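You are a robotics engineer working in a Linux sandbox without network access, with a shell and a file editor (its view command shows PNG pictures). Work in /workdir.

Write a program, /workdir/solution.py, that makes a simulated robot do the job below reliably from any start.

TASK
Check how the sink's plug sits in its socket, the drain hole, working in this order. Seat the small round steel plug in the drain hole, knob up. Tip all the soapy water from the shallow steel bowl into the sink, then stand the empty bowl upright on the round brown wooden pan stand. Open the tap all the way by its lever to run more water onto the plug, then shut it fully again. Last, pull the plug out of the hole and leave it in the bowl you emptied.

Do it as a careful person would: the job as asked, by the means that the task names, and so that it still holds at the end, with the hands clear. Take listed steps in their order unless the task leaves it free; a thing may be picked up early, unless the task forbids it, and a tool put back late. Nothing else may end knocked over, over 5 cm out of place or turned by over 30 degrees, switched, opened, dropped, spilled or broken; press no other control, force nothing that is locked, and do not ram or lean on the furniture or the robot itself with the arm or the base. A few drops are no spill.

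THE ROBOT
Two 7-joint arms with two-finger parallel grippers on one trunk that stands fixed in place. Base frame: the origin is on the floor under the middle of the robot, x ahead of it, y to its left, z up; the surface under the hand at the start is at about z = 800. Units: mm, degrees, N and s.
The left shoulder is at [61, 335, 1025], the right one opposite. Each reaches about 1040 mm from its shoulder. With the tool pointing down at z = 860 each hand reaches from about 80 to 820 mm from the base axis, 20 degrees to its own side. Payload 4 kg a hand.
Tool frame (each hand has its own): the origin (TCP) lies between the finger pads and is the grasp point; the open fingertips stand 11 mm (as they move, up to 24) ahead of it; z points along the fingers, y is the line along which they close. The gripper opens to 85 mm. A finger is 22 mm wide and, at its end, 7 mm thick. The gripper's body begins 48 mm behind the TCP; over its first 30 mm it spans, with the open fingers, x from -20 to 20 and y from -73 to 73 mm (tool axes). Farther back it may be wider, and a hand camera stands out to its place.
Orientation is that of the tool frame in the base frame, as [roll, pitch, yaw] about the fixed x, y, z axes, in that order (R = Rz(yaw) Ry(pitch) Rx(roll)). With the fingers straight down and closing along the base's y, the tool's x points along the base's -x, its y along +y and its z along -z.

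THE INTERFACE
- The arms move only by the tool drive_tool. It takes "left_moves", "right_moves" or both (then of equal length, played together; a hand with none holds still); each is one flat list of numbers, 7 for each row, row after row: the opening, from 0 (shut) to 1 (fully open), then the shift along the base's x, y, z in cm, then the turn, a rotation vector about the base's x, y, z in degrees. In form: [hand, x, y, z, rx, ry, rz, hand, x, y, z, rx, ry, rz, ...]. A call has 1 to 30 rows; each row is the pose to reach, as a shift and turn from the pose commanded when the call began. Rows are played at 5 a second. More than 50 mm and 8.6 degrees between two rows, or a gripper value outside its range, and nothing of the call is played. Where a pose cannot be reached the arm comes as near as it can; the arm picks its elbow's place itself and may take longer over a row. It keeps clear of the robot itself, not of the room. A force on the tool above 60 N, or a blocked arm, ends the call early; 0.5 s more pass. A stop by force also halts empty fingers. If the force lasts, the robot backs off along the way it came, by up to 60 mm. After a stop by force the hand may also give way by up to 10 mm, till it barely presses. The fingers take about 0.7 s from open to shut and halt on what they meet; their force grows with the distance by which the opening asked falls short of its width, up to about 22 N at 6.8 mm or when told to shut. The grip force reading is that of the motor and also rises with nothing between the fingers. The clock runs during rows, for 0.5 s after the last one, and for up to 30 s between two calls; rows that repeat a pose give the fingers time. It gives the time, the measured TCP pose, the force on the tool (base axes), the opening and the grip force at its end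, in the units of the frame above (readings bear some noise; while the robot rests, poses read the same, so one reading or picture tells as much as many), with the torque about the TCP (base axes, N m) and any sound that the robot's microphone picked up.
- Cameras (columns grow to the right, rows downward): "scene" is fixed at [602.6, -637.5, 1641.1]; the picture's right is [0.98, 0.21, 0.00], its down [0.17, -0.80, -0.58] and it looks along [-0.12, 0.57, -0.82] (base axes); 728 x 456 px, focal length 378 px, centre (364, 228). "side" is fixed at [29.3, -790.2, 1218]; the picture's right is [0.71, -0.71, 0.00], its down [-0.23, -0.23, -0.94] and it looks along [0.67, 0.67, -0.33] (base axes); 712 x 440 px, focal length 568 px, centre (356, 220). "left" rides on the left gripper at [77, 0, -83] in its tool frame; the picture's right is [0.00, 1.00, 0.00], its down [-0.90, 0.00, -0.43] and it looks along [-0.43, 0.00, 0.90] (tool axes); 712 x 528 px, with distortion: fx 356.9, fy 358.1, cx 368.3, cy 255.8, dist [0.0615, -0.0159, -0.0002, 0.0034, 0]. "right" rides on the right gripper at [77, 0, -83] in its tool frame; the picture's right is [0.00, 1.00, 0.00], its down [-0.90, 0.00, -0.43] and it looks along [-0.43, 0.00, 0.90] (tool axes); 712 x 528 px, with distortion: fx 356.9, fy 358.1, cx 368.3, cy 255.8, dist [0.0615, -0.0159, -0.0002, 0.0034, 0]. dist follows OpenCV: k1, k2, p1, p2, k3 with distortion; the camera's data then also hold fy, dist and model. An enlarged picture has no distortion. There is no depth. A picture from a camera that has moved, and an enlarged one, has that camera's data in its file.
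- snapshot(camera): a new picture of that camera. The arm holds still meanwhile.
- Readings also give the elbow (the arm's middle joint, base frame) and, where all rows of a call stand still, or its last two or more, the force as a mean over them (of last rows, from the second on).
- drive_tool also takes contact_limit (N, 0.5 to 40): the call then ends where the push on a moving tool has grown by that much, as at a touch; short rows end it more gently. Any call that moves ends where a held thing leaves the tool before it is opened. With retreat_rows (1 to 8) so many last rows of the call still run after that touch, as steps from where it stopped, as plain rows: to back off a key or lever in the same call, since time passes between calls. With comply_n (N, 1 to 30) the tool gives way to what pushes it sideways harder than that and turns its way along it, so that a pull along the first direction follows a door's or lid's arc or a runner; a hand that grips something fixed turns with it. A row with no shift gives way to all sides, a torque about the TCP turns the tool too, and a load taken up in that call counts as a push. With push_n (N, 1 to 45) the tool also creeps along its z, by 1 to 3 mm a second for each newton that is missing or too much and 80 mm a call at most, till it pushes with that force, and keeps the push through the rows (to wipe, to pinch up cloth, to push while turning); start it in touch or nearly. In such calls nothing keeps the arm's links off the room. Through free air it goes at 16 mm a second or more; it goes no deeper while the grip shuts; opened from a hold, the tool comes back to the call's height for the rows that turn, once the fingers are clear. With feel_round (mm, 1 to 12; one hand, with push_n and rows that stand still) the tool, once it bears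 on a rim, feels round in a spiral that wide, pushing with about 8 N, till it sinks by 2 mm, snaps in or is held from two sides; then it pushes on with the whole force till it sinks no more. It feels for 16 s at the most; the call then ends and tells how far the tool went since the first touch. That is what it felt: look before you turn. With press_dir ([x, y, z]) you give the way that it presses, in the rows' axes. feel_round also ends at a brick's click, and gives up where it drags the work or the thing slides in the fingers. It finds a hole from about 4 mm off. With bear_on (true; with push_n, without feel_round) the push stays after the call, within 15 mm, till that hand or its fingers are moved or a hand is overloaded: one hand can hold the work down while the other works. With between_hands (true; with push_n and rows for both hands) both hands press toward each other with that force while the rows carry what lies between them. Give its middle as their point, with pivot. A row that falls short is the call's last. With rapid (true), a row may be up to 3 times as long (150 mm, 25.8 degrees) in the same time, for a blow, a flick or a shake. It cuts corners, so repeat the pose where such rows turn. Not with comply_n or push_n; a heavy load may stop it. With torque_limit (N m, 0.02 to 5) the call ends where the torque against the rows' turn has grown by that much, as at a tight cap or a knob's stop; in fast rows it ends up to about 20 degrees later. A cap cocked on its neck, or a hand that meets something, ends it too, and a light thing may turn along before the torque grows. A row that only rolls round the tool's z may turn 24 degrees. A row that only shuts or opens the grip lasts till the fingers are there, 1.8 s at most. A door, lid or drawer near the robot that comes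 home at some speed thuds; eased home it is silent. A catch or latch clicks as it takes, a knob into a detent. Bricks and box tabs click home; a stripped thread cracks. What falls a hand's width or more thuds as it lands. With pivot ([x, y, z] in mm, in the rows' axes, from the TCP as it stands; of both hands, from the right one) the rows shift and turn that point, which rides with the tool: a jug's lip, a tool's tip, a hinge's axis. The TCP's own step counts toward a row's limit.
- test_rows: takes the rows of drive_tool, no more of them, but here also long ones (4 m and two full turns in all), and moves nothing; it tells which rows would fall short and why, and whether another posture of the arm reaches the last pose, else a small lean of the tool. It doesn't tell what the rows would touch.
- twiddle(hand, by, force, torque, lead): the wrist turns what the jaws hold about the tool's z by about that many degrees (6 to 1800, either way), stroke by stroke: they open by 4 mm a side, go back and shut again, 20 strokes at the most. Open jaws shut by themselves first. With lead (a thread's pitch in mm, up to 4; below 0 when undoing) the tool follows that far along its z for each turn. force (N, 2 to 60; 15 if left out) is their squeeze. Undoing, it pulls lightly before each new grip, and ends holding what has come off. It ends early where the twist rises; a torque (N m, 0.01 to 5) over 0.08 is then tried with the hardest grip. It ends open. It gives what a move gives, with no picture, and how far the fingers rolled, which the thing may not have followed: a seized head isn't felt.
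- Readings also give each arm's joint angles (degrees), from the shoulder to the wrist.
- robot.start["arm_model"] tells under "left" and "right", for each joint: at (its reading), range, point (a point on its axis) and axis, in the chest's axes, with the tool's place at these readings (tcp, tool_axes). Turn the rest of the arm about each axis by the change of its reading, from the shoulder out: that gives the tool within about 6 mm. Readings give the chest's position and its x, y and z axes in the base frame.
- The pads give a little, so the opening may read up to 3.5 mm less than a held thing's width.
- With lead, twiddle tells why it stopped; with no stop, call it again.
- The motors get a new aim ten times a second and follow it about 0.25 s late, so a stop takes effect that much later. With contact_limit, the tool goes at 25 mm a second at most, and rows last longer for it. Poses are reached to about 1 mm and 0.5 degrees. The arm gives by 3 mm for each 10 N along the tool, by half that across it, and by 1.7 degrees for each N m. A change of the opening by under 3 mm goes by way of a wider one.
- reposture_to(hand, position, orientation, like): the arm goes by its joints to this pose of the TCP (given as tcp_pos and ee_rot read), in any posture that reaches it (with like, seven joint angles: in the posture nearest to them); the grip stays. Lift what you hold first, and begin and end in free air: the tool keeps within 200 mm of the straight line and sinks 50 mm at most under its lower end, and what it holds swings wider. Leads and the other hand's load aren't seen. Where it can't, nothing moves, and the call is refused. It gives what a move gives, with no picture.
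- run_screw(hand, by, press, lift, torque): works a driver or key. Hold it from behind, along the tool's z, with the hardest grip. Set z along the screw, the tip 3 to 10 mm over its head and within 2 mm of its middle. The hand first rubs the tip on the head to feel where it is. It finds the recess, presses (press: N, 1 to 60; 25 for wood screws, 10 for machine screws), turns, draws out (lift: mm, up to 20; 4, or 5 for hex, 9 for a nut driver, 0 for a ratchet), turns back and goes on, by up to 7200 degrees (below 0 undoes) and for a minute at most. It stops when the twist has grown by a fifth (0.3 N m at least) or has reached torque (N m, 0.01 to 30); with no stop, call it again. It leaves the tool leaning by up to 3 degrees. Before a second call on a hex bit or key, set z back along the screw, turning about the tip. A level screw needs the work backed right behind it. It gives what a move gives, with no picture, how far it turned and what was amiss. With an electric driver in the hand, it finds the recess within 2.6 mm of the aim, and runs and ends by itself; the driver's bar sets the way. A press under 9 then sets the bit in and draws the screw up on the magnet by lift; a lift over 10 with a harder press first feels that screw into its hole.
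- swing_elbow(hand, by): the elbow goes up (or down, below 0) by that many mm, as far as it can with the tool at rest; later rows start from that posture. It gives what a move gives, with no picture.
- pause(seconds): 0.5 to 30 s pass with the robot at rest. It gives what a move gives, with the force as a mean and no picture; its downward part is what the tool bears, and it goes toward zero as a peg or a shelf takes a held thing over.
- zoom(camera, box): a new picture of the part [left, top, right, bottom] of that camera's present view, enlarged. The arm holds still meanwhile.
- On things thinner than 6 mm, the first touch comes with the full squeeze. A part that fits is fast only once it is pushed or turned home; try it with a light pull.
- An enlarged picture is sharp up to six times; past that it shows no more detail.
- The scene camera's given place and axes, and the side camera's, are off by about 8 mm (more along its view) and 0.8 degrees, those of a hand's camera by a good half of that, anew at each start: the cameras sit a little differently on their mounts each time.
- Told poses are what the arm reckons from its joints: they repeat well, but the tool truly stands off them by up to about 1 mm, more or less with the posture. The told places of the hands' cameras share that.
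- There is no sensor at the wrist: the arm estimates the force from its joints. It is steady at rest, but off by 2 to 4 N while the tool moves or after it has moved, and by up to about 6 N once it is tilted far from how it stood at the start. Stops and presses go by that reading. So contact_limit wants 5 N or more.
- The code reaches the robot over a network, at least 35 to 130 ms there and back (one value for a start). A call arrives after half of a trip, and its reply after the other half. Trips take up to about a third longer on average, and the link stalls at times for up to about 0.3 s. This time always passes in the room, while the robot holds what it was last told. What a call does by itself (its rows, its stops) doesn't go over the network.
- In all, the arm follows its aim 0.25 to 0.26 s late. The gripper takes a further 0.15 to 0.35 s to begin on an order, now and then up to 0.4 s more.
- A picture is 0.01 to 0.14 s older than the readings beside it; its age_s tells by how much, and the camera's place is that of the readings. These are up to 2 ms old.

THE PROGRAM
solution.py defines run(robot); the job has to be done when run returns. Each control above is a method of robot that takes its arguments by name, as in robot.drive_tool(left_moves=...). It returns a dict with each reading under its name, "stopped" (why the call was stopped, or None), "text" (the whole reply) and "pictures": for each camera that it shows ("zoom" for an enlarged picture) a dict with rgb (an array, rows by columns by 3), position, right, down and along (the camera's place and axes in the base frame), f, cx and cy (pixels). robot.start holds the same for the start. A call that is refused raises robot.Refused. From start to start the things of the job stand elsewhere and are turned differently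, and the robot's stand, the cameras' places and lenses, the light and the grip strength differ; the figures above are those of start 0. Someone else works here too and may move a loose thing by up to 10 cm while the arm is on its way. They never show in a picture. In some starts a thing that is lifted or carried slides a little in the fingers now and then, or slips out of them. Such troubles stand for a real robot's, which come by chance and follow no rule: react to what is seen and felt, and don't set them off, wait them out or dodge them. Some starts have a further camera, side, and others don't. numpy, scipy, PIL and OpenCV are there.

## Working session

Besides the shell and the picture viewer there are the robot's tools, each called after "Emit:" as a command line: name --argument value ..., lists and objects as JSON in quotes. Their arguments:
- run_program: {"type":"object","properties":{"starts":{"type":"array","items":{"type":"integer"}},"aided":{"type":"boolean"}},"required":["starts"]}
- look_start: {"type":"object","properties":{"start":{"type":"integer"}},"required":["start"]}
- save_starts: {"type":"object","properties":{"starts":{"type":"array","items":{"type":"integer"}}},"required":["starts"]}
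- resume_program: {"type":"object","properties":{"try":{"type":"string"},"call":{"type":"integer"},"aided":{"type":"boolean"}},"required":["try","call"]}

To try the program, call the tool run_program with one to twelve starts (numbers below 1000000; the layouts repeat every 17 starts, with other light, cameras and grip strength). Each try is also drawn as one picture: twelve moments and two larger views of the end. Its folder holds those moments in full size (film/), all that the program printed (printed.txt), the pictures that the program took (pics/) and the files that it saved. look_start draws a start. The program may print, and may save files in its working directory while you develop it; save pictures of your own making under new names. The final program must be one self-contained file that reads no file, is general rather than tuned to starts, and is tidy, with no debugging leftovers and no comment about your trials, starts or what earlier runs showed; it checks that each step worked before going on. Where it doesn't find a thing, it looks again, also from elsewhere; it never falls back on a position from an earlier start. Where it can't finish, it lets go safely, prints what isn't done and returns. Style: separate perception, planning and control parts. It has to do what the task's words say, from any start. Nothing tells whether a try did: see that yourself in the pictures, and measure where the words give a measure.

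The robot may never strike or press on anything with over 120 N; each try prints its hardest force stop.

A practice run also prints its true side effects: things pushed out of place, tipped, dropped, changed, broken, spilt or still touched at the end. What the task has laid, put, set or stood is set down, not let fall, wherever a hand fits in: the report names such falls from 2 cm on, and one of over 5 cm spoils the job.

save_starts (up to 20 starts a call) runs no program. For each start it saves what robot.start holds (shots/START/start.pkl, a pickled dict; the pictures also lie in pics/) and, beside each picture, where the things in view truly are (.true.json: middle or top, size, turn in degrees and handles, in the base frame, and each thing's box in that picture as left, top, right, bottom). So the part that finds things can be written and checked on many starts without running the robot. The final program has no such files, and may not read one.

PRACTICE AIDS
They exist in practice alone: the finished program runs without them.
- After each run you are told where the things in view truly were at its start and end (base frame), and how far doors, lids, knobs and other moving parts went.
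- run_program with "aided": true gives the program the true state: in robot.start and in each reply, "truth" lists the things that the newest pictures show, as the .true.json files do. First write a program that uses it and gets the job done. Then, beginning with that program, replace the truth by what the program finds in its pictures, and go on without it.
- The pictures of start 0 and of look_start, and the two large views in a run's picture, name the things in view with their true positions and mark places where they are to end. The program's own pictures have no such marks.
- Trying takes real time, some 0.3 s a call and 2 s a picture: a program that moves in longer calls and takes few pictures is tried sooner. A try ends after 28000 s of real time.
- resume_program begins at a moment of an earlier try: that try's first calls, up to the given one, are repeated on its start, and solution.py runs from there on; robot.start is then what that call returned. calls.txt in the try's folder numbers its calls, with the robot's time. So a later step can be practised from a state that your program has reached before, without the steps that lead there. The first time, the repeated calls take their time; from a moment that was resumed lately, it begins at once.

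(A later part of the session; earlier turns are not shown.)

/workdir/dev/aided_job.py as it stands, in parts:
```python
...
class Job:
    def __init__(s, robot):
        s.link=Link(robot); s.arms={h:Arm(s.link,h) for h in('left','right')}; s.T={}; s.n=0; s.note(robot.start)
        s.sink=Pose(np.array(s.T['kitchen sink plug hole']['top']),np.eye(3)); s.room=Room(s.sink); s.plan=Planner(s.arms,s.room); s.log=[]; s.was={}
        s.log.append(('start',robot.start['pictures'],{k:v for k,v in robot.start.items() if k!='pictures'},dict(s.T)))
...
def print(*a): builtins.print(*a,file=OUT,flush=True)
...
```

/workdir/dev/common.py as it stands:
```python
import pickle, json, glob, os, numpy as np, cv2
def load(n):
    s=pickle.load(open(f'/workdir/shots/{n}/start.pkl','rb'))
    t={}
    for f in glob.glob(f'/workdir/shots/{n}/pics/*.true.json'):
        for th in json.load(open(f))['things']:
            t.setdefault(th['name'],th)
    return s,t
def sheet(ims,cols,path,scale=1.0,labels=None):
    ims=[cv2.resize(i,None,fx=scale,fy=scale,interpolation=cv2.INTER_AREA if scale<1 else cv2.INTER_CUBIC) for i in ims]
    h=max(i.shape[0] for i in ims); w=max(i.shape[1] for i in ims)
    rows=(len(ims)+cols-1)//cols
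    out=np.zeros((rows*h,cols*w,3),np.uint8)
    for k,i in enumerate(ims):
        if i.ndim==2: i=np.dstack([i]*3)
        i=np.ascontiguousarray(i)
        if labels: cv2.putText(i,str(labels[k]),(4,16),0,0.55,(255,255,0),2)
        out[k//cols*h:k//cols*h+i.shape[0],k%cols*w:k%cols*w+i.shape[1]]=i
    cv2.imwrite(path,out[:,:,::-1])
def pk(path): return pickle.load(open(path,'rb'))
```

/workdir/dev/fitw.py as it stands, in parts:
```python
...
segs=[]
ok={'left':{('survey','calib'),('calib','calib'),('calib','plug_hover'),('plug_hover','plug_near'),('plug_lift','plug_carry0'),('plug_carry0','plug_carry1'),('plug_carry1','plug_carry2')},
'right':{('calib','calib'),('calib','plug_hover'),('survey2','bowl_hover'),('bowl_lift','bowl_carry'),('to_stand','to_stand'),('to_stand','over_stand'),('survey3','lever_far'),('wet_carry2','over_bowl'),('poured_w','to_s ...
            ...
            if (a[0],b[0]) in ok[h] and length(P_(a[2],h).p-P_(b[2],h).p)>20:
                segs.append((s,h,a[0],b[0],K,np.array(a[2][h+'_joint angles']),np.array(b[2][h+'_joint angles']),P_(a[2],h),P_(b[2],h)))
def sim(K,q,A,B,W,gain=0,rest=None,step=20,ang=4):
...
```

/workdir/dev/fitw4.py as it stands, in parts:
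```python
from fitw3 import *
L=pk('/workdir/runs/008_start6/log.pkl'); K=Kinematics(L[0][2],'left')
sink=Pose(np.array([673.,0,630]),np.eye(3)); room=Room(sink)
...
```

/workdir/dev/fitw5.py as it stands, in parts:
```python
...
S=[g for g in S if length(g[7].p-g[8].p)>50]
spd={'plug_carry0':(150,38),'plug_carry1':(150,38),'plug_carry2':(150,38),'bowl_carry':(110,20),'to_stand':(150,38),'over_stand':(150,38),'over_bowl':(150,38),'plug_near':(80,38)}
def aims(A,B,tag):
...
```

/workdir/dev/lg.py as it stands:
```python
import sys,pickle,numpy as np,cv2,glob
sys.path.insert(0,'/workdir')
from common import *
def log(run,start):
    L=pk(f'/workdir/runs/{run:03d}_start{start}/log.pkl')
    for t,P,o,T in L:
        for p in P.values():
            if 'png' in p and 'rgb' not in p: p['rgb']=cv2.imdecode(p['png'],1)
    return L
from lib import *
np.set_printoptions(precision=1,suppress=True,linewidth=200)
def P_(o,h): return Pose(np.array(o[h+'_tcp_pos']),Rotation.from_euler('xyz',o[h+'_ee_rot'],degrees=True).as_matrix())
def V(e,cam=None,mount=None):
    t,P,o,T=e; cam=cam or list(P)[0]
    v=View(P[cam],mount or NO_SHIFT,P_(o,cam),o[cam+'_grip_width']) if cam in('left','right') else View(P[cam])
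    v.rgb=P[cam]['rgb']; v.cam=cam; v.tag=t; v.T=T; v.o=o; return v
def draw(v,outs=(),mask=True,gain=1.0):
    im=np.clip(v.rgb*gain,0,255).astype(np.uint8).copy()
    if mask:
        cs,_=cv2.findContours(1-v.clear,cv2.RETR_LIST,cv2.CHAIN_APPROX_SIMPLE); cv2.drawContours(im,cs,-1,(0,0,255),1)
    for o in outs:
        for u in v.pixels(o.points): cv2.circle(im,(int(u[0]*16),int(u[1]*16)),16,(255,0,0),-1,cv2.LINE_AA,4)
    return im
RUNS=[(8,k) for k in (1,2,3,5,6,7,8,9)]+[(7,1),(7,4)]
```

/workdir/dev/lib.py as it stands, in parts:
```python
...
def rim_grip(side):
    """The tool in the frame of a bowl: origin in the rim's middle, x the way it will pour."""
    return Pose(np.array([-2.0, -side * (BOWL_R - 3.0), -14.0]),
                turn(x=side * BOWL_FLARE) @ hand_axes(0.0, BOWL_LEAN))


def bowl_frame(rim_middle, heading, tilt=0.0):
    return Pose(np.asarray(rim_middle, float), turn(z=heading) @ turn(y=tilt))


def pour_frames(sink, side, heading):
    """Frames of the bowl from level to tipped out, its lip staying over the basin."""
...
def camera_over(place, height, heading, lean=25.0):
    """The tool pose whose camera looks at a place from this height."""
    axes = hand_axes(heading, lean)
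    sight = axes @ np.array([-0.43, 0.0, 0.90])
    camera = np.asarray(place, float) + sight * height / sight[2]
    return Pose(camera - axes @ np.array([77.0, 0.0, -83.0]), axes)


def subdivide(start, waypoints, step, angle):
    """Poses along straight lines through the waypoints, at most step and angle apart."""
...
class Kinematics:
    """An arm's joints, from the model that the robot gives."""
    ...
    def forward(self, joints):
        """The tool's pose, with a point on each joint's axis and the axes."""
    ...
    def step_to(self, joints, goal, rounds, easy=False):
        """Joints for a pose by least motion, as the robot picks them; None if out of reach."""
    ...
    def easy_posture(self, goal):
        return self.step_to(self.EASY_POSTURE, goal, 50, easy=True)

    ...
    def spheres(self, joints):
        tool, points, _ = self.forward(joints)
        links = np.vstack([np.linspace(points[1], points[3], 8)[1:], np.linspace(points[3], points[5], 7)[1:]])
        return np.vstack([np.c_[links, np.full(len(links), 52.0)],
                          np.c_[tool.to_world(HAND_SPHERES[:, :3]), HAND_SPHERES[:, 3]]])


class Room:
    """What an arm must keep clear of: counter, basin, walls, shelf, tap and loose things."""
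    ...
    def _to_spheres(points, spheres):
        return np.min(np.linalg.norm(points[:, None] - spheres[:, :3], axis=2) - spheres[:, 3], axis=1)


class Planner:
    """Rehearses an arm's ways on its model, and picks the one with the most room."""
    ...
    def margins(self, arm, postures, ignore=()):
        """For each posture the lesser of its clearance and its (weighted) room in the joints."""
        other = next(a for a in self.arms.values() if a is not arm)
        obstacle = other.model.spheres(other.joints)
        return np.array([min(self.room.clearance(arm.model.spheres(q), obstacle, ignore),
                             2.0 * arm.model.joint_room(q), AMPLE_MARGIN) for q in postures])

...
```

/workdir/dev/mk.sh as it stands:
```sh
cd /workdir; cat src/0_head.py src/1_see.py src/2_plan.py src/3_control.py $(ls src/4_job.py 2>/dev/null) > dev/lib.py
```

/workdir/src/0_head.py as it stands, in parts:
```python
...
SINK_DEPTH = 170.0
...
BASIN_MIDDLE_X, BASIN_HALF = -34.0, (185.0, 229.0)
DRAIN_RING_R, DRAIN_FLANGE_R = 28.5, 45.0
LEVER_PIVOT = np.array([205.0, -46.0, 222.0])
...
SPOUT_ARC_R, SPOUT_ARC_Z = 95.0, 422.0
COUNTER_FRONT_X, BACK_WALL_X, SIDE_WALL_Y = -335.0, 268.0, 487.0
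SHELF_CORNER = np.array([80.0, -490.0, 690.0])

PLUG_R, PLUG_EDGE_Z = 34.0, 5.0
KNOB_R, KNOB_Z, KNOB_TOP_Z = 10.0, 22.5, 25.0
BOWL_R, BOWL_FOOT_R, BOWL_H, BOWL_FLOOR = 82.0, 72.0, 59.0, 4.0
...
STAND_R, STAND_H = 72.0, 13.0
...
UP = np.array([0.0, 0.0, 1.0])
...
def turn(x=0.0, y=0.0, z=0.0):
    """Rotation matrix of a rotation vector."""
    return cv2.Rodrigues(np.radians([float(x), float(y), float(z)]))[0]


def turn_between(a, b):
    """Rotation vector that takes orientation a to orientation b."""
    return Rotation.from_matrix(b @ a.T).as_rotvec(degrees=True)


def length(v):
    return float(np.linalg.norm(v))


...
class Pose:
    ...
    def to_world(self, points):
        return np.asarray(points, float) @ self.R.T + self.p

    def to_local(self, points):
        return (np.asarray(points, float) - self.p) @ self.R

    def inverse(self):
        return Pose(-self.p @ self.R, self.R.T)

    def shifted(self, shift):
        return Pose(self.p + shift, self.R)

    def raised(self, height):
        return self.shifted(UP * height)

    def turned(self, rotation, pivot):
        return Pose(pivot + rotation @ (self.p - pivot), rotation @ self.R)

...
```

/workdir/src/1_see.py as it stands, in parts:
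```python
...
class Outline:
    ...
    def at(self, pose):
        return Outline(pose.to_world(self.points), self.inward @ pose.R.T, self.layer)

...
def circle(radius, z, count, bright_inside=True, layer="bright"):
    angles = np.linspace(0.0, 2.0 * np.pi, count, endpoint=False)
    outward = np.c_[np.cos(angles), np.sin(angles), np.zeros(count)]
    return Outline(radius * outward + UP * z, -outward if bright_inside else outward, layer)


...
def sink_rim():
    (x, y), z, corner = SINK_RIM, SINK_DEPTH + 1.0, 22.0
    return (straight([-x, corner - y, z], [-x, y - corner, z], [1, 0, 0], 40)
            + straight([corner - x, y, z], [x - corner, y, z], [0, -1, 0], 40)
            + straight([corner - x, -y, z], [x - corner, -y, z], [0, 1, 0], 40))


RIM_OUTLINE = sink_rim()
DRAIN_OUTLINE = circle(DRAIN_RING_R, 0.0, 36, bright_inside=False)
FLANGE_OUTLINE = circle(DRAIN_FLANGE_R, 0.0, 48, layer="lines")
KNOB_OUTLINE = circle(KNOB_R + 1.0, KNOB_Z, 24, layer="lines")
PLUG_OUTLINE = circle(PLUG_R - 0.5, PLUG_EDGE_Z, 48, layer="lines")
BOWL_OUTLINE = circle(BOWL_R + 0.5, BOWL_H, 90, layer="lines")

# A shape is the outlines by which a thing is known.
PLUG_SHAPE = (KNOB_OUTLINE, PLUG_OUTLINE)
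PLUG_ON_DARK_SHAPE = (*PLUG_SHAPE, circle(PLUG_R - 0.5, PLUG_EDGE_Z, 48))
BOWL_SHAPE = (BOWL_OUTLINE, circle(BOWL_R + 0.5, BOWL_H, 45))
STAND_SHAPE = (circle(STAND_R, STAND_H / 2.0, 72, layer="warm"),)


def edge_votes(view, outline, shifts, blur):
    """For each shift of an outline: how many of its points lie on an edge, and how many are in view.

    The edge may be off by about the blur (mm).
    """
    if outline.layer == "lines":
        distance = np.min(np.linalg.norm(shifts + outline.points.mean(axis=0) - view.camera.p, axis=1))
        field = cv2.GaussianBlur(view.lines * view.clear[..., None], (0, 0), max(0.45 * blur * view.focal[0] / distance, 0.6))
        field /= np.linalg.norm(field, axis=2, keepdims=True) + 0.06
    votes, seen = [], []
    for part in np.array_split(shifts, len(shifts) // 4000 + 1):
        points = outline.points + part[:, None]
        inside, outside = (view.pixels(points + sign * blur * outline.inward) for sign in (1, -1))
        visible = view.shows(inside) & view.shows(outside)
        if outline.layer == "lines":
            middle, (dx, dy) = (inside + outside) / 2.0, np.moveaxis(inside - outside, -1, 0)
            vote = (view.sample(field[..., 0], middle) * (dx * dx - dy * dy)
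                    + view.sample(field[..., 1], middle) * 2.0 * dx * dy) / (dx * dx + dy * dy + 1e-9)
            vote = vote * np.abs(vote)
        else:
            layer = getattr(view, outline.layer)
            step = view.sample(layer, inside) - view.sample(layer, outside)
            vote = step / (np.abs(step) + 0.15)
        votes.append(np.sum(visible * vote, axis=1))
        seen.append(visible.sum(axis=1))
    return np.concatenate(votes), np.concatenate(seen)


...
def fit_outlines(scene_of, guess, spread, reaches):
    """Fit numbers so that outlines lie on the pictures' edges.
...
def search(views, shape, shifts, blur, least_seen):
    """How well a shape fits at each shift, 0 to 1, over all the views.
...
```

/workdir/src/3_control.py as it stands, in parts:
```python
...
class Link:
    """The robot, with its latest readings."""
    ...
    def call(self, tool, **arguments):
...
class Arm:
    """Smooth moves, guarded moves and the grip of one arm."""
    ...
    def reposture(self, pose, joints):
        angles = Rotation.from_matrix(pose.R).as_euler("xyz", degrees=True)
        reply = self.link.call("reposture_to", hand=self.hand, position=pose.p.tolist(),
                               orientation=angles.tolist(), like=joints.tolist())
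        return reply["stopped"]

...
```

View /workdir/view/a.png

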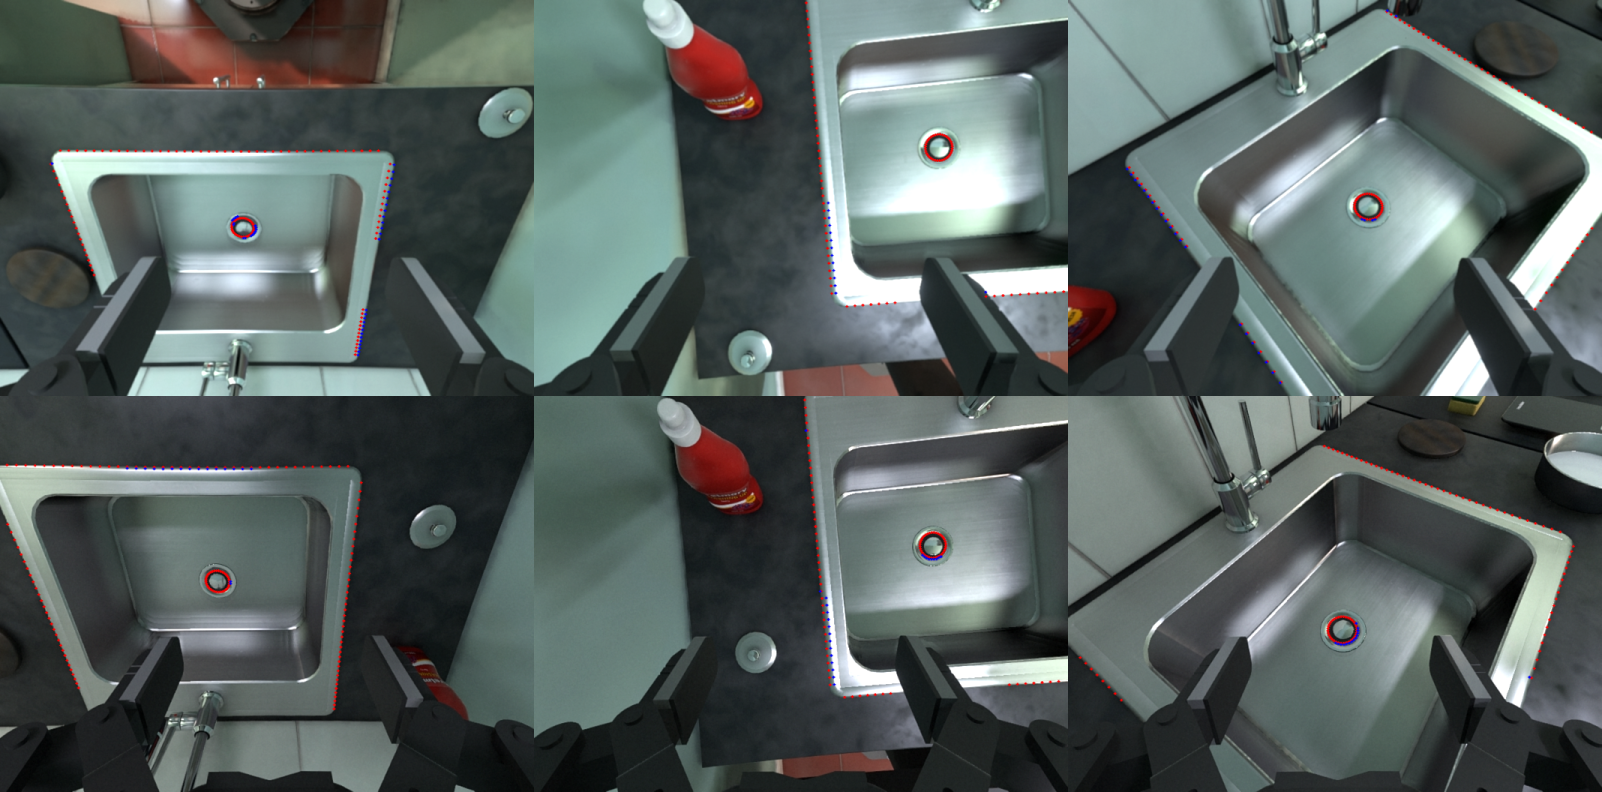

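```bash
cd /workdir/dev; python - <<'E'
from lg import *
import collections
D=collections.defaultdict(list)
for n in range(17):
    s,t=load(n); d=np.array(t['kitchen sink plug hole']['top'])
    for k,v in t.items():
        if 'centre' in v and 'size' in v: D[k].append(np.r_[np.array(v['centre'])-d,v['size']])
for k,v in D.items(): v=np.array(v); print(k,len(v),v[:,:3].min(0),v[:,:3].max(0),v[0,3:])
E
cat > fake.py <<'E'
from lg import *
class FArm:
    def __init__(s,st,hand):
        s.hand=hand; s.side=1. if hand=='left' else -1.; s.model=Kinematics(st,hand); s.joints=np.array(st[hand+'_joint angles'])
    @property
    def pose(s): return s.model.forward(s.joints)[0]
def world(n,dx=None):
    st,t=load(n); d=np.array(t['kitchen sink plug hole']['top'])
    if dx: d[0]=dx
    sink=Pose(d,np.eye(3)); arms={h:FArm(st,h) for h in('left','right')}; room=Room(sink); plan=Planner(arms,room)
    for a in arms.values(): a.joints=a.model.easy_posture(camera_over(sink.to_world([-70,a.side*290,SINK_DEPTH]),440,-a.side*5))
    return st,t,sink,arms,room,plan
def trace(plan,a,way,ignore=()):
    qs=[a.joints]
    for k,w in enumerate(way):
        for pose in subdivide(a.model.forward(qs[-1])[0],[w],30,7):
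            q=a.model.step_to(qs[-1],pose,6)
            if q is None: return f'fail@{k} {np.round(qs[-1])}'
            qs.append(q)
    m=plan.margins(a,qs,ignore); return f'min {m.min():.0f} at {m.argmin()}/{len(m)} {np.round(qs[m.argmin()])}'
E
python - <<'E'
from fake import *
for n in (1,9):
    st,t,sink,arms,room,plan=world(n); a=arms['right']; G=rim_grip(a.side); rim=np.r_[t['steel bowl of soapy water']['centre'][:2],859]
    for h in range(-45,181,22):
        g=bowl_frame(rim,h)@G
        print(n,h,trace(plan,a,[g.raised(90),g,g.raised(20),*[f@G for f in pour_frames(sink,a.side,105)]]))
E
```

```text
plug 17 [-309.  304.  183.] [ 37. 457. 183.] [68. 68. 27.]
steel bowl of soapy water 17 [-258. -415.  199.] [ -95. -348.  199.] [164. 164.  59.]
sink bowl 17 [-29.   0.  12.] [-29.   0.  12.] [468. 381. 316.]
wooden pan stand 17 [ -19. -425.  177.] [ 202. -348.  177.] [144. 144.  13.]
kitchen scale 6 [-153. -630.  179.] [-153. -630.  179.] [170. 220.  18.]
washing-up liquid 1 [ 88. 390. 282.] [ 88. 390. 282.] [ 78.  50. 225.]
1 -45 fail@3 [ -25.   35.  -47.  124.  175.  -14. -102.]
1 -23 fail@1 [  13.   18.  -29.  144.   76.   40. -131.]
1 -1 fail@0 [ -7. -11. -28. 143.  28.  25. -44.]
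1 21 fail@0 [  5. -18.  -2. 142.  -1.  26.  14.]
1 43 fail@0 [ 13. -22.  22. 144. -16.  31.  58.]
1 65 fail@0 [ 16. -17.  50. 144. -25.  44. 112.]
1 87 fail@1 [ -1.   7.  57. 137. -31.  66. 168.]
1 109 fail@0 [-12.  13.  41. 125. -27.  74. 172.]
1 131 fail@0 [-16.  17.  30. 115. -25.  80. 171.]
1 153 fail@0 [-18.  22.  21. 105. -20.  85. 175.]
1 175 fail@0 [-18.  26.  14.  96. -17.  90. 173.]
9 -45 fail@3 [ -23.   36.  -42.  118.  174.  -15. -104.]
9 -23 fail@3 [ -24.   31.  -41.  127.  175.   -5. -117.]
9 -1 fail@1 [ -1.  -1. -17. 142.  53.  18. -62.]
9 21 fail@0 [  5.  -9.   7. 142. -13.  17.  35.]
9 43 fail@0 [  3.  -9.  26. 142. -40.  31.  97.]
9 65 fail@1 [-20.  18.  31. 145. -60.  47. 171.]
9 87 fail@1 [-29.  23.  23. 132. -42.  55. 174.]
9 109 fail@1 [-31.  23.  15. 116. -26.  70. 173.]
9 131 fail@0 [-32.  26.   7. 103. -18.  81. 173.]
9 153 fail@0 [-31.  30.   1.  92. -14.  88. 171.]
9 175 fail@0 [-29.  35.  -5.  82.  -7.  94. 175.]
```

```bash
cd /workdir/dev; cat >> fake.py <<'E'
def ik(K,goal,q3,q7=0):
    q=np.array([q3*.8,25,q3,110,0,50,q7],float)
    for k in range(40):
        tool,points,axes=K.forward(q)
        e=np.r_[(goal.p-tool.p)/300,np.radians(turn_between(tool.R,goal.R))]
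        if length(e)<2e-3: return q
        J=np.vstack([np.cross(axes,tool.p-points).T/300,axes.T]); J[:,2]=0
        d=np.degrees(J.T@np.linalg.solve(J@J.T+1e-3*np.eye(6),e))
        q=np.clip(q+d*min(1,20/np.abs(d).max()),K.low,K.high)
E
python - <<'E'
from fake import *
for n in (1,):
    st,t,sink,arms,room,plan=world(n); a=arms['right']; G=rim_grip(a.side); rim=np.r_[t['steel bowl of soapy water']['centre'][:2],859]
    for h in (75,90,105,120,135,150):
        g=bowl_frame(rim,h)@G
        for q3 in (-120,-90,-60,-30,30,60):
            q=ik(a.model,g.raised(90),q3,90)
            if q is None: continue
            a.joints=q
            print(n,h,np.round(q),np.round(a.model.forward(q)[1][3]),trace(plan,a,[g,g.raised(20),*[f@G for f in pour_frames(sink,a.side,105)]]))
E
```

```text
1 75 [-106.   66. -120.  140.   40.   61.   40.] [ -60. -695. 1198.] fail@0 [-104.   69. -111.  145.   50.   55.   38.]
1 75 [-129.   19.  -90.  140.  -15.   47.  127.] [ -34. -425. 1424.] fail@0 [-110.   25.  -72.  145.  -12.   34.  126.]
1 75 [-113.    3.  -60.  140.  -31.   56.  151.] [  45. -344. 1445.] fail@0 [-102.   18.  -59.  145.  -25.   37.  142.]
1 75 [-84.   1. -30. 140. -33.  58. 153.] [  54. -336. 1446.] fail@0 [-82.   8. -31. 144. -34.  48. 155.]
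1 75 [-24.  -1.  30. 142. -33.  58. 154.] [  55. -335. 1446.] fail@0 [-25.   4.  31. 145. -37.  54. 161.]
1 75 [  6.  -2.  60. 142. -31.  57. 152.] [  49. -340. 1445.] fail@0 [  6.  -2.  60. 142. -31.  57. 152.]
1 90 [ -99.   75. -120.  133.   40.   75.   52.] [ -16. -729. 1137.] fail@8 [ 37.  69. -47.  78.  72. 115.  17.]
1 90 [-114.   37.  -90.  132.    8.   53.  110.] [ -51. -550. 1366.] min 10 at 4/36 [-98.  44. -68. 140.  20.  34. 107.]
1 90 [-103.   15.  -60.  132.  -17.   57.  146.] [  28. -426. 1433.] min 10 at 4/36 [-88.  32. -48. 140.  -7.  33. 139.]
1 90 [-79.   8. -30. 133. -24.  61. 156.] [  65. -389. 1441.] min 9 at 3/35 [-74.  26. -29. 141. -23.  36. 159.]
1 90 [-25.   7.  30. 135. -29.  65. 166.] [ 104. -357. 1442.] fail@0 [-26.  10.  30. 137. -32.  61. 171.]
1 90 [  1.   9.  60. 135. -31.  68. 172.] [ 132. -338. 1439.] fail@0 [  1.   9.  60. 135. -31.  68. 172.]
1 105 [ -91.   81. -120.  125.   41.   88.   63.] [  36. -744. 1096.] fail@8 [ 32.  67. -53.  81.  73. 114.  15.]
1 105 [-104.   46.  -90.  125.   18.   64.  109.] [ -24. -619. 1320.] min 26 at 35/36 [ 56.  67. -10.  72.  54. 104.  29.]
1 105 [-95.  23. -60. 125.  -6.  62. 144.] [  38. -487. 1415.] min 26 at 6/35 [-76.  33. -54. 132.  -2.  41. 133.]
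1 105 [-73.  15. -30. 126. -16.  65. 160.] [  84. -431. 1433.] min 25 at 6/35 [-61.  26. -32. 133. -19.  44. 153.]
1 120 [-95.  53. -90. 118.  24.  75. 113.] [  22. -660. 1283.] min 22 at 36/37 [ 54.  67. -14.  72.  57. 106.  28.]
1 120 [-87.  29. -60. 118.   3.  68. 146.] [  63. -532. 1394.] min 27 at 4/37 [-79.  41. -51. 124.  12.  52. 142.]
1 120 [-67.  20. -30. 118.  -9.  69. 163.] [ 109. -461. 1422.] min 23 at 0/36 [-67.  20. -30. 118.  -9.  69. 163.]
1 135 [-86.  58. -90. 111.  29.  85. 119.] [  75. -682. 1255.] min 19 at 35/36 [ 53.  67. -16.  72.  58. 107.  27.]
1 135 [-79.  35. -60. 111.  10.  75. 150.] [  98. -562. 1374.] min 27 at 4/37 [-73.  44. -52. 117.  18.  61. 146.]
1 135 [-60.  24. -30. 112.  -3.  74. 168.] [ 139. -481. 1410.] min 14 at 0/37 [-60.  24. -30. 112.  -3.  74. 168.]
1 150 [-77.  61. -90. 105.  33.  94. 127.] [ 130. -688. 1235.] min 17 at 36/37 [ 52.  68. -18.  72.  59. 108.  26.]
1 150 [-71.  39. -60. 105.  16.  82. 155.] [ 137. -577. 1357.] min 27 at 4/37 [-66.  48. -53. 111.  23.  69. 152.]
1 150 [-53.  28. -30. 106.   3.  79. 173.] [ 171. -490. 1398.] min 3 at 0/37 [-53.  28. -30. 106.   3.  79. 173.]
```

```bash
cd /workdir; cat > dev/e7.py <<'E'

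def run(robot):
    np.set_printoptions(precision=2,suppress=True)
    link=Link(robot); a=Arm(link,'left'); K=a.model
    q0=np.array([4,10,0,85,0,60,0.])
    for q1 in ([-60,30,20,60,80,-30,-90],[-90,45,-20,70,-40,20,60]):
        q1=np.array(q1,float)
        a.reposture(K.forward(q0)[0],q0); s=a.joints; t=link.readings['clock']
        try: r=a.reposture(K.forward(q1)[0],q1)
        except Trouble as e: r=e
        print(K.forward(q1)[0].p,r,link.readings['clock']-t,'\n',a.joints,(a.joints-s)/(q1-s))
E
cat src/0_head.py src/1_see.py src/2_plan.py src/3_control.py dev/e7.py > solution.py
```

```text
(no output)
```

Emit:
run_program --starts '[2]' --aided true

```text
start 2: the program ran to its end; ended at 14 s after 4 calls; force stops 2, the hardest at 75 N; side effects: none; picture: runs/010_start2/film.png
truly, at the start (base frame, mm): plug middle [445.0, 420.0, 813.0], turned -86.0 degrees; kitchen sink plug hole top [623.0, 0.0, 630.0], turned -90.0 degrees; steel bowl of soapy water middle [528.0, -359.0, 829.0], turned -102.0 degrees; sink bowl middle [594.0, 0.0, 642.0], turned -90.0 degrees; wooden pan stand middle [825.0, -363.0, 807.0], turned -169.0 degrees; tap lever middle [828.0, -60.0, 872.0], turned to 0.0 degrees (shut 0.0, open 40.0); tap spout middle [750.0, 0.0, 1072.0], turned to 0.0 degrees (shut 0.0, open 60.0)
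truly, at the end (base frame, mm): plug middle [445.0, 420.0, 813.0], turned -86.0 degrees; kitchen sink plug hole top [623.0, 0.0, 630.0], turned -90.0 degrees; steel bowl of soapy water middle [528.0, -359.0, 829.0], turned -102.0 degrees; sink bowl middle [594.0, 0.0, 642.0], turned -90.0 degrees; wooden pan stand middle [825.0, -363.0, 807.0], turned -169.0 degrees; tap lever middle [828.0, -60.0, 872.0], turned to 0.0 degrees (shut 0.0, open 40.0); washing-up liquid middle [780.0, 435.0, 912.0], turned -90.0 degrees; tap spout middle [750.0, 0.0, 1072.0], turned to 0.0 degrees (shut 0.0, open 60.0)
truly, parts that move: tap lever turns from 0 (shut) to 40 (open) degrees: 0 at the start, 0 to 0 on the way, 0 at the end; tap spout turns from 0 (shut) to 60 (open) degrees: 0 at the start, 0 to 0 on the way, 0 at the end
[ 447.03 1048.71 1402.36] stopped (left hand): the force on the tool passed its limit at 60 N (the readings are from after the stop); the commanded pose is now the measured one 1.8000000000000007 
 [ -3.5  12.6   2.5  81.4   9.2  49.9 -10.6] [0.14 0.13 0.02 0.14 0.12 0.11 0.12]
[ 328.66 1096.52 1038.46] stopped (left hand): the force on the tool passed its limit at 75 N (the readings are from after the stop); the commanded pose is now the measured one 2.4000000000000004 
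 [-13.   16.3  -3.1  84.7  -3.8  45.4   5. ] [0.18 0.18 0.13 0.03 0.1  0.36 0.09]
```

```bash
cd /workdir/dev; python - <<'E'
from fake import *
st,t,sink,arms,room,plan=world(2); a=arms['left']
for q in ([-3.5,12.6,2.5,81.4,9.2,49.9,-10.6],[-13.,16.3,-3.1,84.7,-3.8,45.4,5.]):
    q=np.array(q); sp=a.model.spheres(q); d=487-sp[:,1]-sp[:,3]; print(a.model.forward(q)[0].p,d.min(),d.argmin(),sp[d.argmin()])
L=pk('/workdir/runs/008_start6/log.pkl'); K=Kinematics(L[0][2],'left'); sink=Pose(np.array([673.,0,630]),np.eye(3)); room=Room(sink)
E={e[0]:e for e in L}
def tap(q):
    sp=K.spheres(q); d=room._to_spheres(sink.to_local(sp[:,:3]),room.tap)-sp[:,3]; return round(d.min()),int(d.argmin())
q=np.array(E['plug_lift'][2]['left_joint angles']); A=P_(E['plug_lift'][2],'left'); B=P_(E['plug_carry0'][2],'left')
for p in subdivide(A,[B],30,7): q=K.step_to(q,p,8); print(np.round(q),tap(q))
for n in (2,3,5,7,8,9):
    e=[e for e in pk(f'/workdir/runs/008_start{n}/log.pkl') if e[0] in('plug_carry0','watch')]; print(n,e[0][2]['left_joint angles'],e[1][3]['tap spout']['now'])
for n in (1,4):
    e=[e for e in pk(f'/workdir/runs/007_start{n}/log.pkl') if e[0] in('plug_carry0','watch')]; print(n,e[0][2]['left_joint angles'],e[1][3]['tap spout']['now'])
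E
sed -n 33,38p ../runs/008_start6/calls.txt
```

```text
[ 641.6  425.6 1166.9] 5.1490769506177685 24 [ 593.   461.9 1220.9   20. ]
[ 650.8  419.3 1112.2] 0.4886038228888765 24 [ 609.5  466.5 1163.7   20. ]
[  65.   30.   46.  132.   49.   14. -112.] (294, 28)
[  66.   31.   46.  131.   53.   11. -110.] (277, 28)
[  67.   31.   47.  131.   56.    7. -109.] (261, 28)
[  67.   32.   48.  130.   59.    3. -107.] (245, 27)
[  67.   33.   49.  129.   62.   -1. -104.] (228, 27)
[  67.   34.   50.  128.   65.   -6. -101.] (203, 20)
[ 66.  34.  50. 126.  68. -10. -98.] (178, 20)
[ 64.  35.  49. 124.  70. -14. -96.] (154, 20)
[ 61.  36.  48. 121.  74. -18. -93.] (130, 20)
[ 59.  37.  46. 118.  78. -22. -91.] (106, 20)
[ 56.  38.  44. 114.  82. -26. -90.] (84, 20)
[ 54.  40.  43. 110.  86. -30. -89.] (63, 20)
2 [15.3, 31.4, -15.1, 116.6, 145.6, 3.4, -134.8] 0.0
3 [5.7, 41.6, -27.3, 99.0, 61.2, 12.9, -46.2] 0.0
5 [21.2, 27.4, -9.0, 124.9, 14.9, -7.9, -5.2] 0.0
7 [17.6, 31.1, -11.6, 116.9, 4.3, -3.1, 6.3] 0.0
8 [20.4, 34.3, -6.3, 108.5, 134.8, -2.6, -126.2] 0.0
9 [15.2, 31.6, -15.4, 116.9, 149.7, 4.2, -138.9] 0.0
1 [7.8, 30.2, -27.2, 123.9, 135.9, 9.9, -123.6] 4.6
4 [8.0, 40.7, -23.5, 99.3, 56.0, 10.7, -42.5] 0.0
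33 56.3 s snapshot
34 57.6 s drive_tool
35 57.7 s snapshot
36 59.4 s drive_tool
37 65.1 s reposture_to
38 65.1 s snapshot
```

```bash
cd /workdir; cat > dev/e8.py <<'E'

import pickle
def run(robot):
    np.set_printoptions(precision=1,suppress=True)
    st=pickle.load(open('/workdir/shots/6/start.pkl','rb'))
    for k in('arm_model','chest position','chest axes'): robot.start.setdefault(k,st[k])
    link=Link(robot); a=Arm(link,'left'); K=a.model
    def sp():
        o=link.call('snapshot',camera='scene'); print(a.pose.p,a.joints,[t['now'] for t in o['truth'] if t['name']=='tap spout'])
    sp(); q0=a.joints; q1=np.array([4.6,9.4,1.1,85.7,-0.9,59.7,2.0])
    for s in (.05,.1,.15,.2,.3,1):
        q=q0+(q1-q0)*s; a.reposture(K.forward(q)[0],q); sp()
E
cat src/0_head.py src/1_see.py src/2_plan.py src/3_control.py dev/e8.py > solution.py
```

```text
(no output)
```

Emit:
resume_program --try "008_start6" --call 36 --aided true

```text
start 6: the program ran to its end; ended at 69 s after 13 calls; force stops 0; side effects: none; picture: runs/011_start6/film.png
truly, at the start (base frame, mm): plug middle [458.0, 310.0, 813.0], turned -171.0 degrees; kitchen sink plug hole top [673.0, 0.0, 630.0], turned -90.0 degrees; steel bowl of soapy water middle [450.0, -392.0, 829.0], turned 113.0 degrees; sink bowl middle [644.0, 0.0, 642.0], turned -90.0 degrees; wooden pan stand middle [808.0, -373.0, 807.0], turned -71.0 degrees; tap lever middle [878.0, -60.0, 872.0], turned to 0.0 degrees (shut 0.0, open 40.0); tap spout middle [800.0, 0.0, 1072.0], turned to 0.0 degrees (shut 0.0, open 60.0)
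truly, at the end (base frame, mm): plug middle [673.0, 0.0, 643.0], turned 111.0 degrees; kitchen sink plug hole top [673.0, 0.0, 630.0], turned -90.0 degrees; steel bowl of soapy water middle [450.0, -392.0, 829.0], turned 113.0 degrees; sink bowl middle [644.0, 0.0, 642.0], turned -90.0 degrees; wooden pan stand middle [808.0, -373.0, 807.0], turned -71.0 degrees; tap lever middle [878.0, -60.0, 872.0], turned to 0.0 degrees (shut 0.0, open 40.0); washing-up liquid middle [758.0, 390.0, 912.0], turned -90.0 degrees; tap spout middle [800.0, 0.0, 1072.0], turned to 0.0 degrees (shut 0.0, open 60.0)
truly, parts that move: tap lever turns from 0 (shut) to 40 (open) degrees: 0 at the start, 0 to 0 on the way, 0 at the end; tap spout turns from 0 (shut) to 60 (open) degrees: 0 at the start, 0 to 0 on the way, 0 at the end
[597.5  50.9 872.7] [ 52.9  39.3  42.  110.   86.8 -29.2 -89.7] [0.0]
[628.2  64.5 894.8] [ 50.   37.7  39.4 108.7  82.5 -24.5 -84.9] [0.0]
[655.4  81.7 918.1] [ 47.2  36.   36.6 107.5  78.3 -19.6 -80.5] [0.0]
[679.1 102.8 941.7] [ 44.9  34.5  34.6 106.3  73.  -15.  -75. ] [0.0]
[698.  126.5 962.6] [ 42.1  33.   32.3 105.1  68.5 -10.9 -69.9] [0.0]
[ 722.4  177.9 1001.7] [ 37.8  30.1  29.  102.9  55.3  -2.5 -56.5] [0.0]
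[ 572.   292.5 1132.1] [ 6.9  9.2  3.8 86.  -1.4 59.5  2.5] [0.0]
```

```bash
cd /workdir
python - <<'E'
s=open('src/1_see.py').read()
a=s.index('RIM_OUTLINE = sink_rim()'); b=s.index('def edge_votes')
s=s[:a]+'''RIM_OUTLINE = sink_rim()
DRAIN_OUTLINE = circle(DRAIN_RING_R, 0.0, 36, bright_inside=False)
FLANGE_OUTLINE = circle(DRAIN_FLANGE_R, 0.0, 60, bright_inside=False)
BOWL_OUTLINE = circle(BOWL_R + 0.5, BOWL_H, 90, layer="lines")

# A shape is the outlines by which a thing is known.
PLUG_TOP_SHAPE = (circle(KNOB_R + 1.0, KNOB_Z, 24, layer="lines"), circle(PLUG_TOP_R, PLUG_H, 36, layer="lines"))
PLUG_SHAPE = (PLUG_TOP_SHAPE[0], circle(PLUG_R, PLUG_H / 2.0, 48, layer="lines"))
PLUG_ON_DARK_SHAPE = (*PLUG_SHAPE, circle(PLUG_R, PLUG_H / 2.0, 48))
BOWL_SHAPE = (BOWL_OUTLINE, circle(BOWL_R + 0.5, BOWL_H, 45))
STAND_SHAPE = (circle(STAND_R, STAND_H / 2.0, 72, layer="warm"),)


'''+s[b:]
s+='''

def held_bowl(view, expected, grip_point):
    """The pose of the bowl's foot while it hangs in the fingers, or None.

    It may have slid between the pads and swung about the grip point.
    """
    def swung(numbers):
        slide, swing = expected.R @ numbers[:3], expected.R @ [numbers[3], numbers[4], 0.0]
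        return expected.turned(turn(*swing), grip_point).shifted(slide)

    slides = np.array([[x, 0.0, z] for x in np.arange(-24.0, 25.0, 4.0) for z in np.arange(-24.0, 7.0, 3.0)])
    best, best_fit = None, 0.0
    for sag in np.arange(-9.0, 10.0, 3.0):
        for pitch in np.arange(-16.0, 17.0, 4.0):
            outline = BOWL_OUTLINE.at(swung([0.0, 0.0, 0.0, sag, pitch]))
            fits = search([view], [outline], slides @ expected.R.T, 2.5, 0.4) - 0.003 * abs(pitch)
            if fits.max() > best_fit:
                best, best_fit = np.r_[slides[np.argmax(fits)], sag, pitch], fits.max()
    numbers, [(on_edge, seen)] = fit_outlines(lambda trial: [(view, BOWL_OUTLINE.at(swung(trial)))],
                                              best, [3.0, 1.0, 3.0, 2.0, 2.0], (4.0, 2.5))
    return swung(numbers), numbers, best, best_fit, on_edge, seen
'''
open('src/1_see.py','w').write(s)
s=open('src/0_head.py').read().replace("28.5, 45.0","28.5, 45.5").replace("PLUG_R, PLUG_EDGE_Z = 34.0, 5.0","PLUG_R, PLUG_TOP_R, PLUG_H = 33.5, 27.0, 9.0").replace("KNOB_R, KNOB_Z, KNOB_TOP_Z = 10.0, 22.5, 25.0","KNOB_R, KNOB_Z = 10.0, 22.5").replace("-335.0, 268.0, 487.0","-335.0, 273.0, 487.0"); open('src/0_head.py','w').write(s)
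E
sh dev/mk.sh; cd dev; cat > t_held.py <<'E'
from lg import *
import time
cal=pk('cal.pkl'); B='steel bowl of soapy water'; G=rim_grip(-1.)
for k in ((8,2),(8,3),(8,6),(8,7),(8,8),(7,4)):
    sink,M=cal[k]; done=set()
    for e in log(*k):
        if e[0] in('bowl_shut','bowl_lift','bowl_carry','pour2','poured','over_stand') and 'right' in e[1] and e[0] not in done:
            done.add(e[0]); v=V(e,'right',M['right']); tool=P_(e[2],'right'); rim=tool@G.inverse(); exp=rim@Pose(-UP*BOWL_H,np.eye(3))
            t0=time.time(); p,x,b,f,on,seen=held_bowl(v,exp,tool.p); T=e[3][B]
            print(k[1],e[0][-6:],'err',p.to_world(UP*29.5)-T['centre'],'tilt',round(np.degrees(np.arccos(p.R[2,2]))),T['tilt'],x,round(f,2),on,seen)
print(time.time()-t0)
E
python t_held.py
```

```text
2 l_shut err [  0.2  -5.5 -29. ] tilt 4 0 [ -2.9   0.2 -24.    5.5   0.3] 0.66 29 37
2 l_lift err [  2.1  -3.4 -33. ] tilt 4 2 [ -2.1   0.4 -26.6   7.6  -0.2] 0.71 37 52
2 _carry err [  3.9  -4.3 -29.6] tilt 3 3 [ -4.3   0.4 -22.5   8.3   0.5] 0.69 31 43
2 pour2 err [  5.9 -17.9  -1.8] tilt 106 102 [ 8.6  0.1 -8.9  9.8  4.3] 0.66 20 37
2 poured err [ -0.7   5.3 -17.5] tilt 8 2 [ 8.7 -0.1 -8.7  9.5  3.8] 0.65 15 37
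2 _stand err [  7.3   2.7 -18.2] tilt 8 2 [ 9.9  0.2 -9.1  9.9  3.4] 0.55 16 37
3 l_shut err [ -0.2  -6.6 -34.9] tilt 7 0 [ -3.9   0.4 -26.1   8.2   0.1] 0.74 32 50
3 l_lift err [  7.7   6.8 -13.8] tilt 8 1 [ 10.6  -0.1 -23.2  -3.6  -1.2] 0.7 27 30
3 _carry err [ 3.3  7.7 -9.3] tilt 5 3 [  8.5  -0.1 -14.4  -0.3  -0. ] 0.67 19 29
3 pour2 err [  7.5 -10.3  -4.1] tilt 102 102 [  8.6  -0.1 -15.5  -0.4   0.5] 0.67 13 30
3 poured err [  1.9   8.8 -24.3] tilt 3 2 [ 12.6  -0.4 -23.8   3.6   3. ] 0.66 21 37
3 _stand err [ 9.2 -1.8 -7.7] tilt 5 3 [ 10.8   0.4 -15.2  -1.9  -0.2] 0.69 23 29
6 l_shut err [  1.3  -6.7 -26. ] tilt 7 0 [ -1.6  -0.2 -23.5   2.7   6.7] 0.66 16 32
6 l_lift err [  1.1  -7.4 -21.2] tilt 8 4 [ -4.8  -0.  -20.9   8.4   6.9] 0.67 20 36
6 _carry err [-0.9 -0.6  1.6] tilt 3 2 [  4.    0.5 -17.1   7.9  -0.7] 0.72 32 35
6 pour2 err [-6.9  7.5  1.5] tilt 102 98 [ 4.9  0.4 -6.   5.7  0. ] 0.61 20 28
6 poured err [-4.7  4.2 -8.2] tilt 11 4 [ 10.    0.7 -25.4   5.4 -10.9] 0.63 19 38
6 _stand err [-1.3  2.8  0.8] tilt 3 4 [  8.1   1.  -16.7   4.4  -2.9] 0.64 22 30
7 l_shut err [ -0.7  -8.8 -29.1] tilt 4 0 [ -6.    0.2 -24.7   4.6   0.6] 0.51 23 26
7 l_lift err [ -0.6 -10.4 -24.8] tilt 6 5 [ -7.7  -0.  -23.7   8.6   3.7] 0.56 25 30
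7 _carry err [  4.8  -7.5 -28.3] tilt 5 3 [ -5.5   0.1 -21.1   8.    3.6] 0.57 23 29
7 pour2 err [  9.5 -27.8  19.5] tilt 118 102 [ -4.4   0.3 -24.2   8.2  15.7] 0.53 15 35
7 poured err [  6.6 -15.5 -30.8] tilt 17 1 [ -8.6   0.  -23.8   8.   15.7] 0.55 11 33
7 _stand err [-16.2  -7.6 -31.6] tilt 18 1 [ -8.6   0.3 -24.5   8.3  17.1] 0.53 13 34
8 l_shut err [  0.8  -5.  -25.5] tilt 16 0 [  2.4   0.6 -24.5   2.5  16.1] 0.66 17 34
8 l_lift err [  0.7  -5.3 -28.1] tilt 12 2 [  0.8   0.1 -23.8   8.6  11.4] 0.65 19 37
8 _carry err [  5.   -6.9 -25.1] tilt 12 2 [ -2.9   0.  -23.8   8.7  11.4] 0.63 21 37
8 pour2 err [  8.5 -24.2   1.9] tilt 102 100 [  7.5  -0.  -17.6   8.8  -0.4] 0.64 9 35
8 poured err [  0.2   2.7 -28.1] tilt 7 2 [  8.5  -0.1 -20.6   8.8   3.6] 0.63 17 37
8 _stand err [  4.4   1.  -26.2] tilt 6 2 [  7.9  -0.  -17.7   9.1  -0.9] 0.64 13 36
4 l_shut err [ 5.9  3.7 -4. ] tilt 6 0 [  7.7   0.3 -12.   -4.2   3.6] 0.61 21 25
4 l_lift err [  1.6  -8.7 -25.2] tilt 6 3 [ -4.3   0.3 -24.5   8.3   4.4] 0.62 26 34
4 _carry err [  2.5   3.4 -23. ] tilt 5 3 [  6.   -0.  -21.3   8.7   3.6] 0.61 16 35
4 pour2 err [  8.6 -24.8  -2.6] tilt 102 99 [ 14.5  -0.1 -15.2   9.2  -0. ] 0.64 21 32
4 poured err [  0.8   8.6 -28. ] tilt 3 3 [ 14.2   0.2 -23.8   6.1   0. ] 0.61 16 33
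4 _stand err [  8.2   1.5 -24.8] tilt 5 4 [ 12.8   0.2 -18.    8.3   0.3] 0.59 13 33
0.773256778717041
```

```bash
cd /workdir/dev; python - <<'E'
from lg import *
cal=pk('cal.pkl'); B='steel bowl of soapy water'; G=rim_grip(-1.); ims=[];lab=[]
for k in ((8,6),(8,7),(8,3)):
    sink,M=cal[k]; done=set()
    for e in log(*k):
        if e[0] in('bowl_lift','bowl_carry','poured','over_stand') and 'right' in e[1] and e[0] not in done:
            done.add(e[0]); v=V(e,'right',M['right']); tool=P_(e[2],'right'); rim=tool@G.inverse(); exp=rim@Pose(-UP*BOWL_H,np.eye(3))
            ims.append(draw(v,[BOWL_OUTLINE.at(exp)],gain=1.3)[:,180:]); lab.append(f'{k[1]} {e[0]}')
sheet(ims,4,'/workdir/view/a.png',0.7,lab)
E
```

```text
(no output)
```

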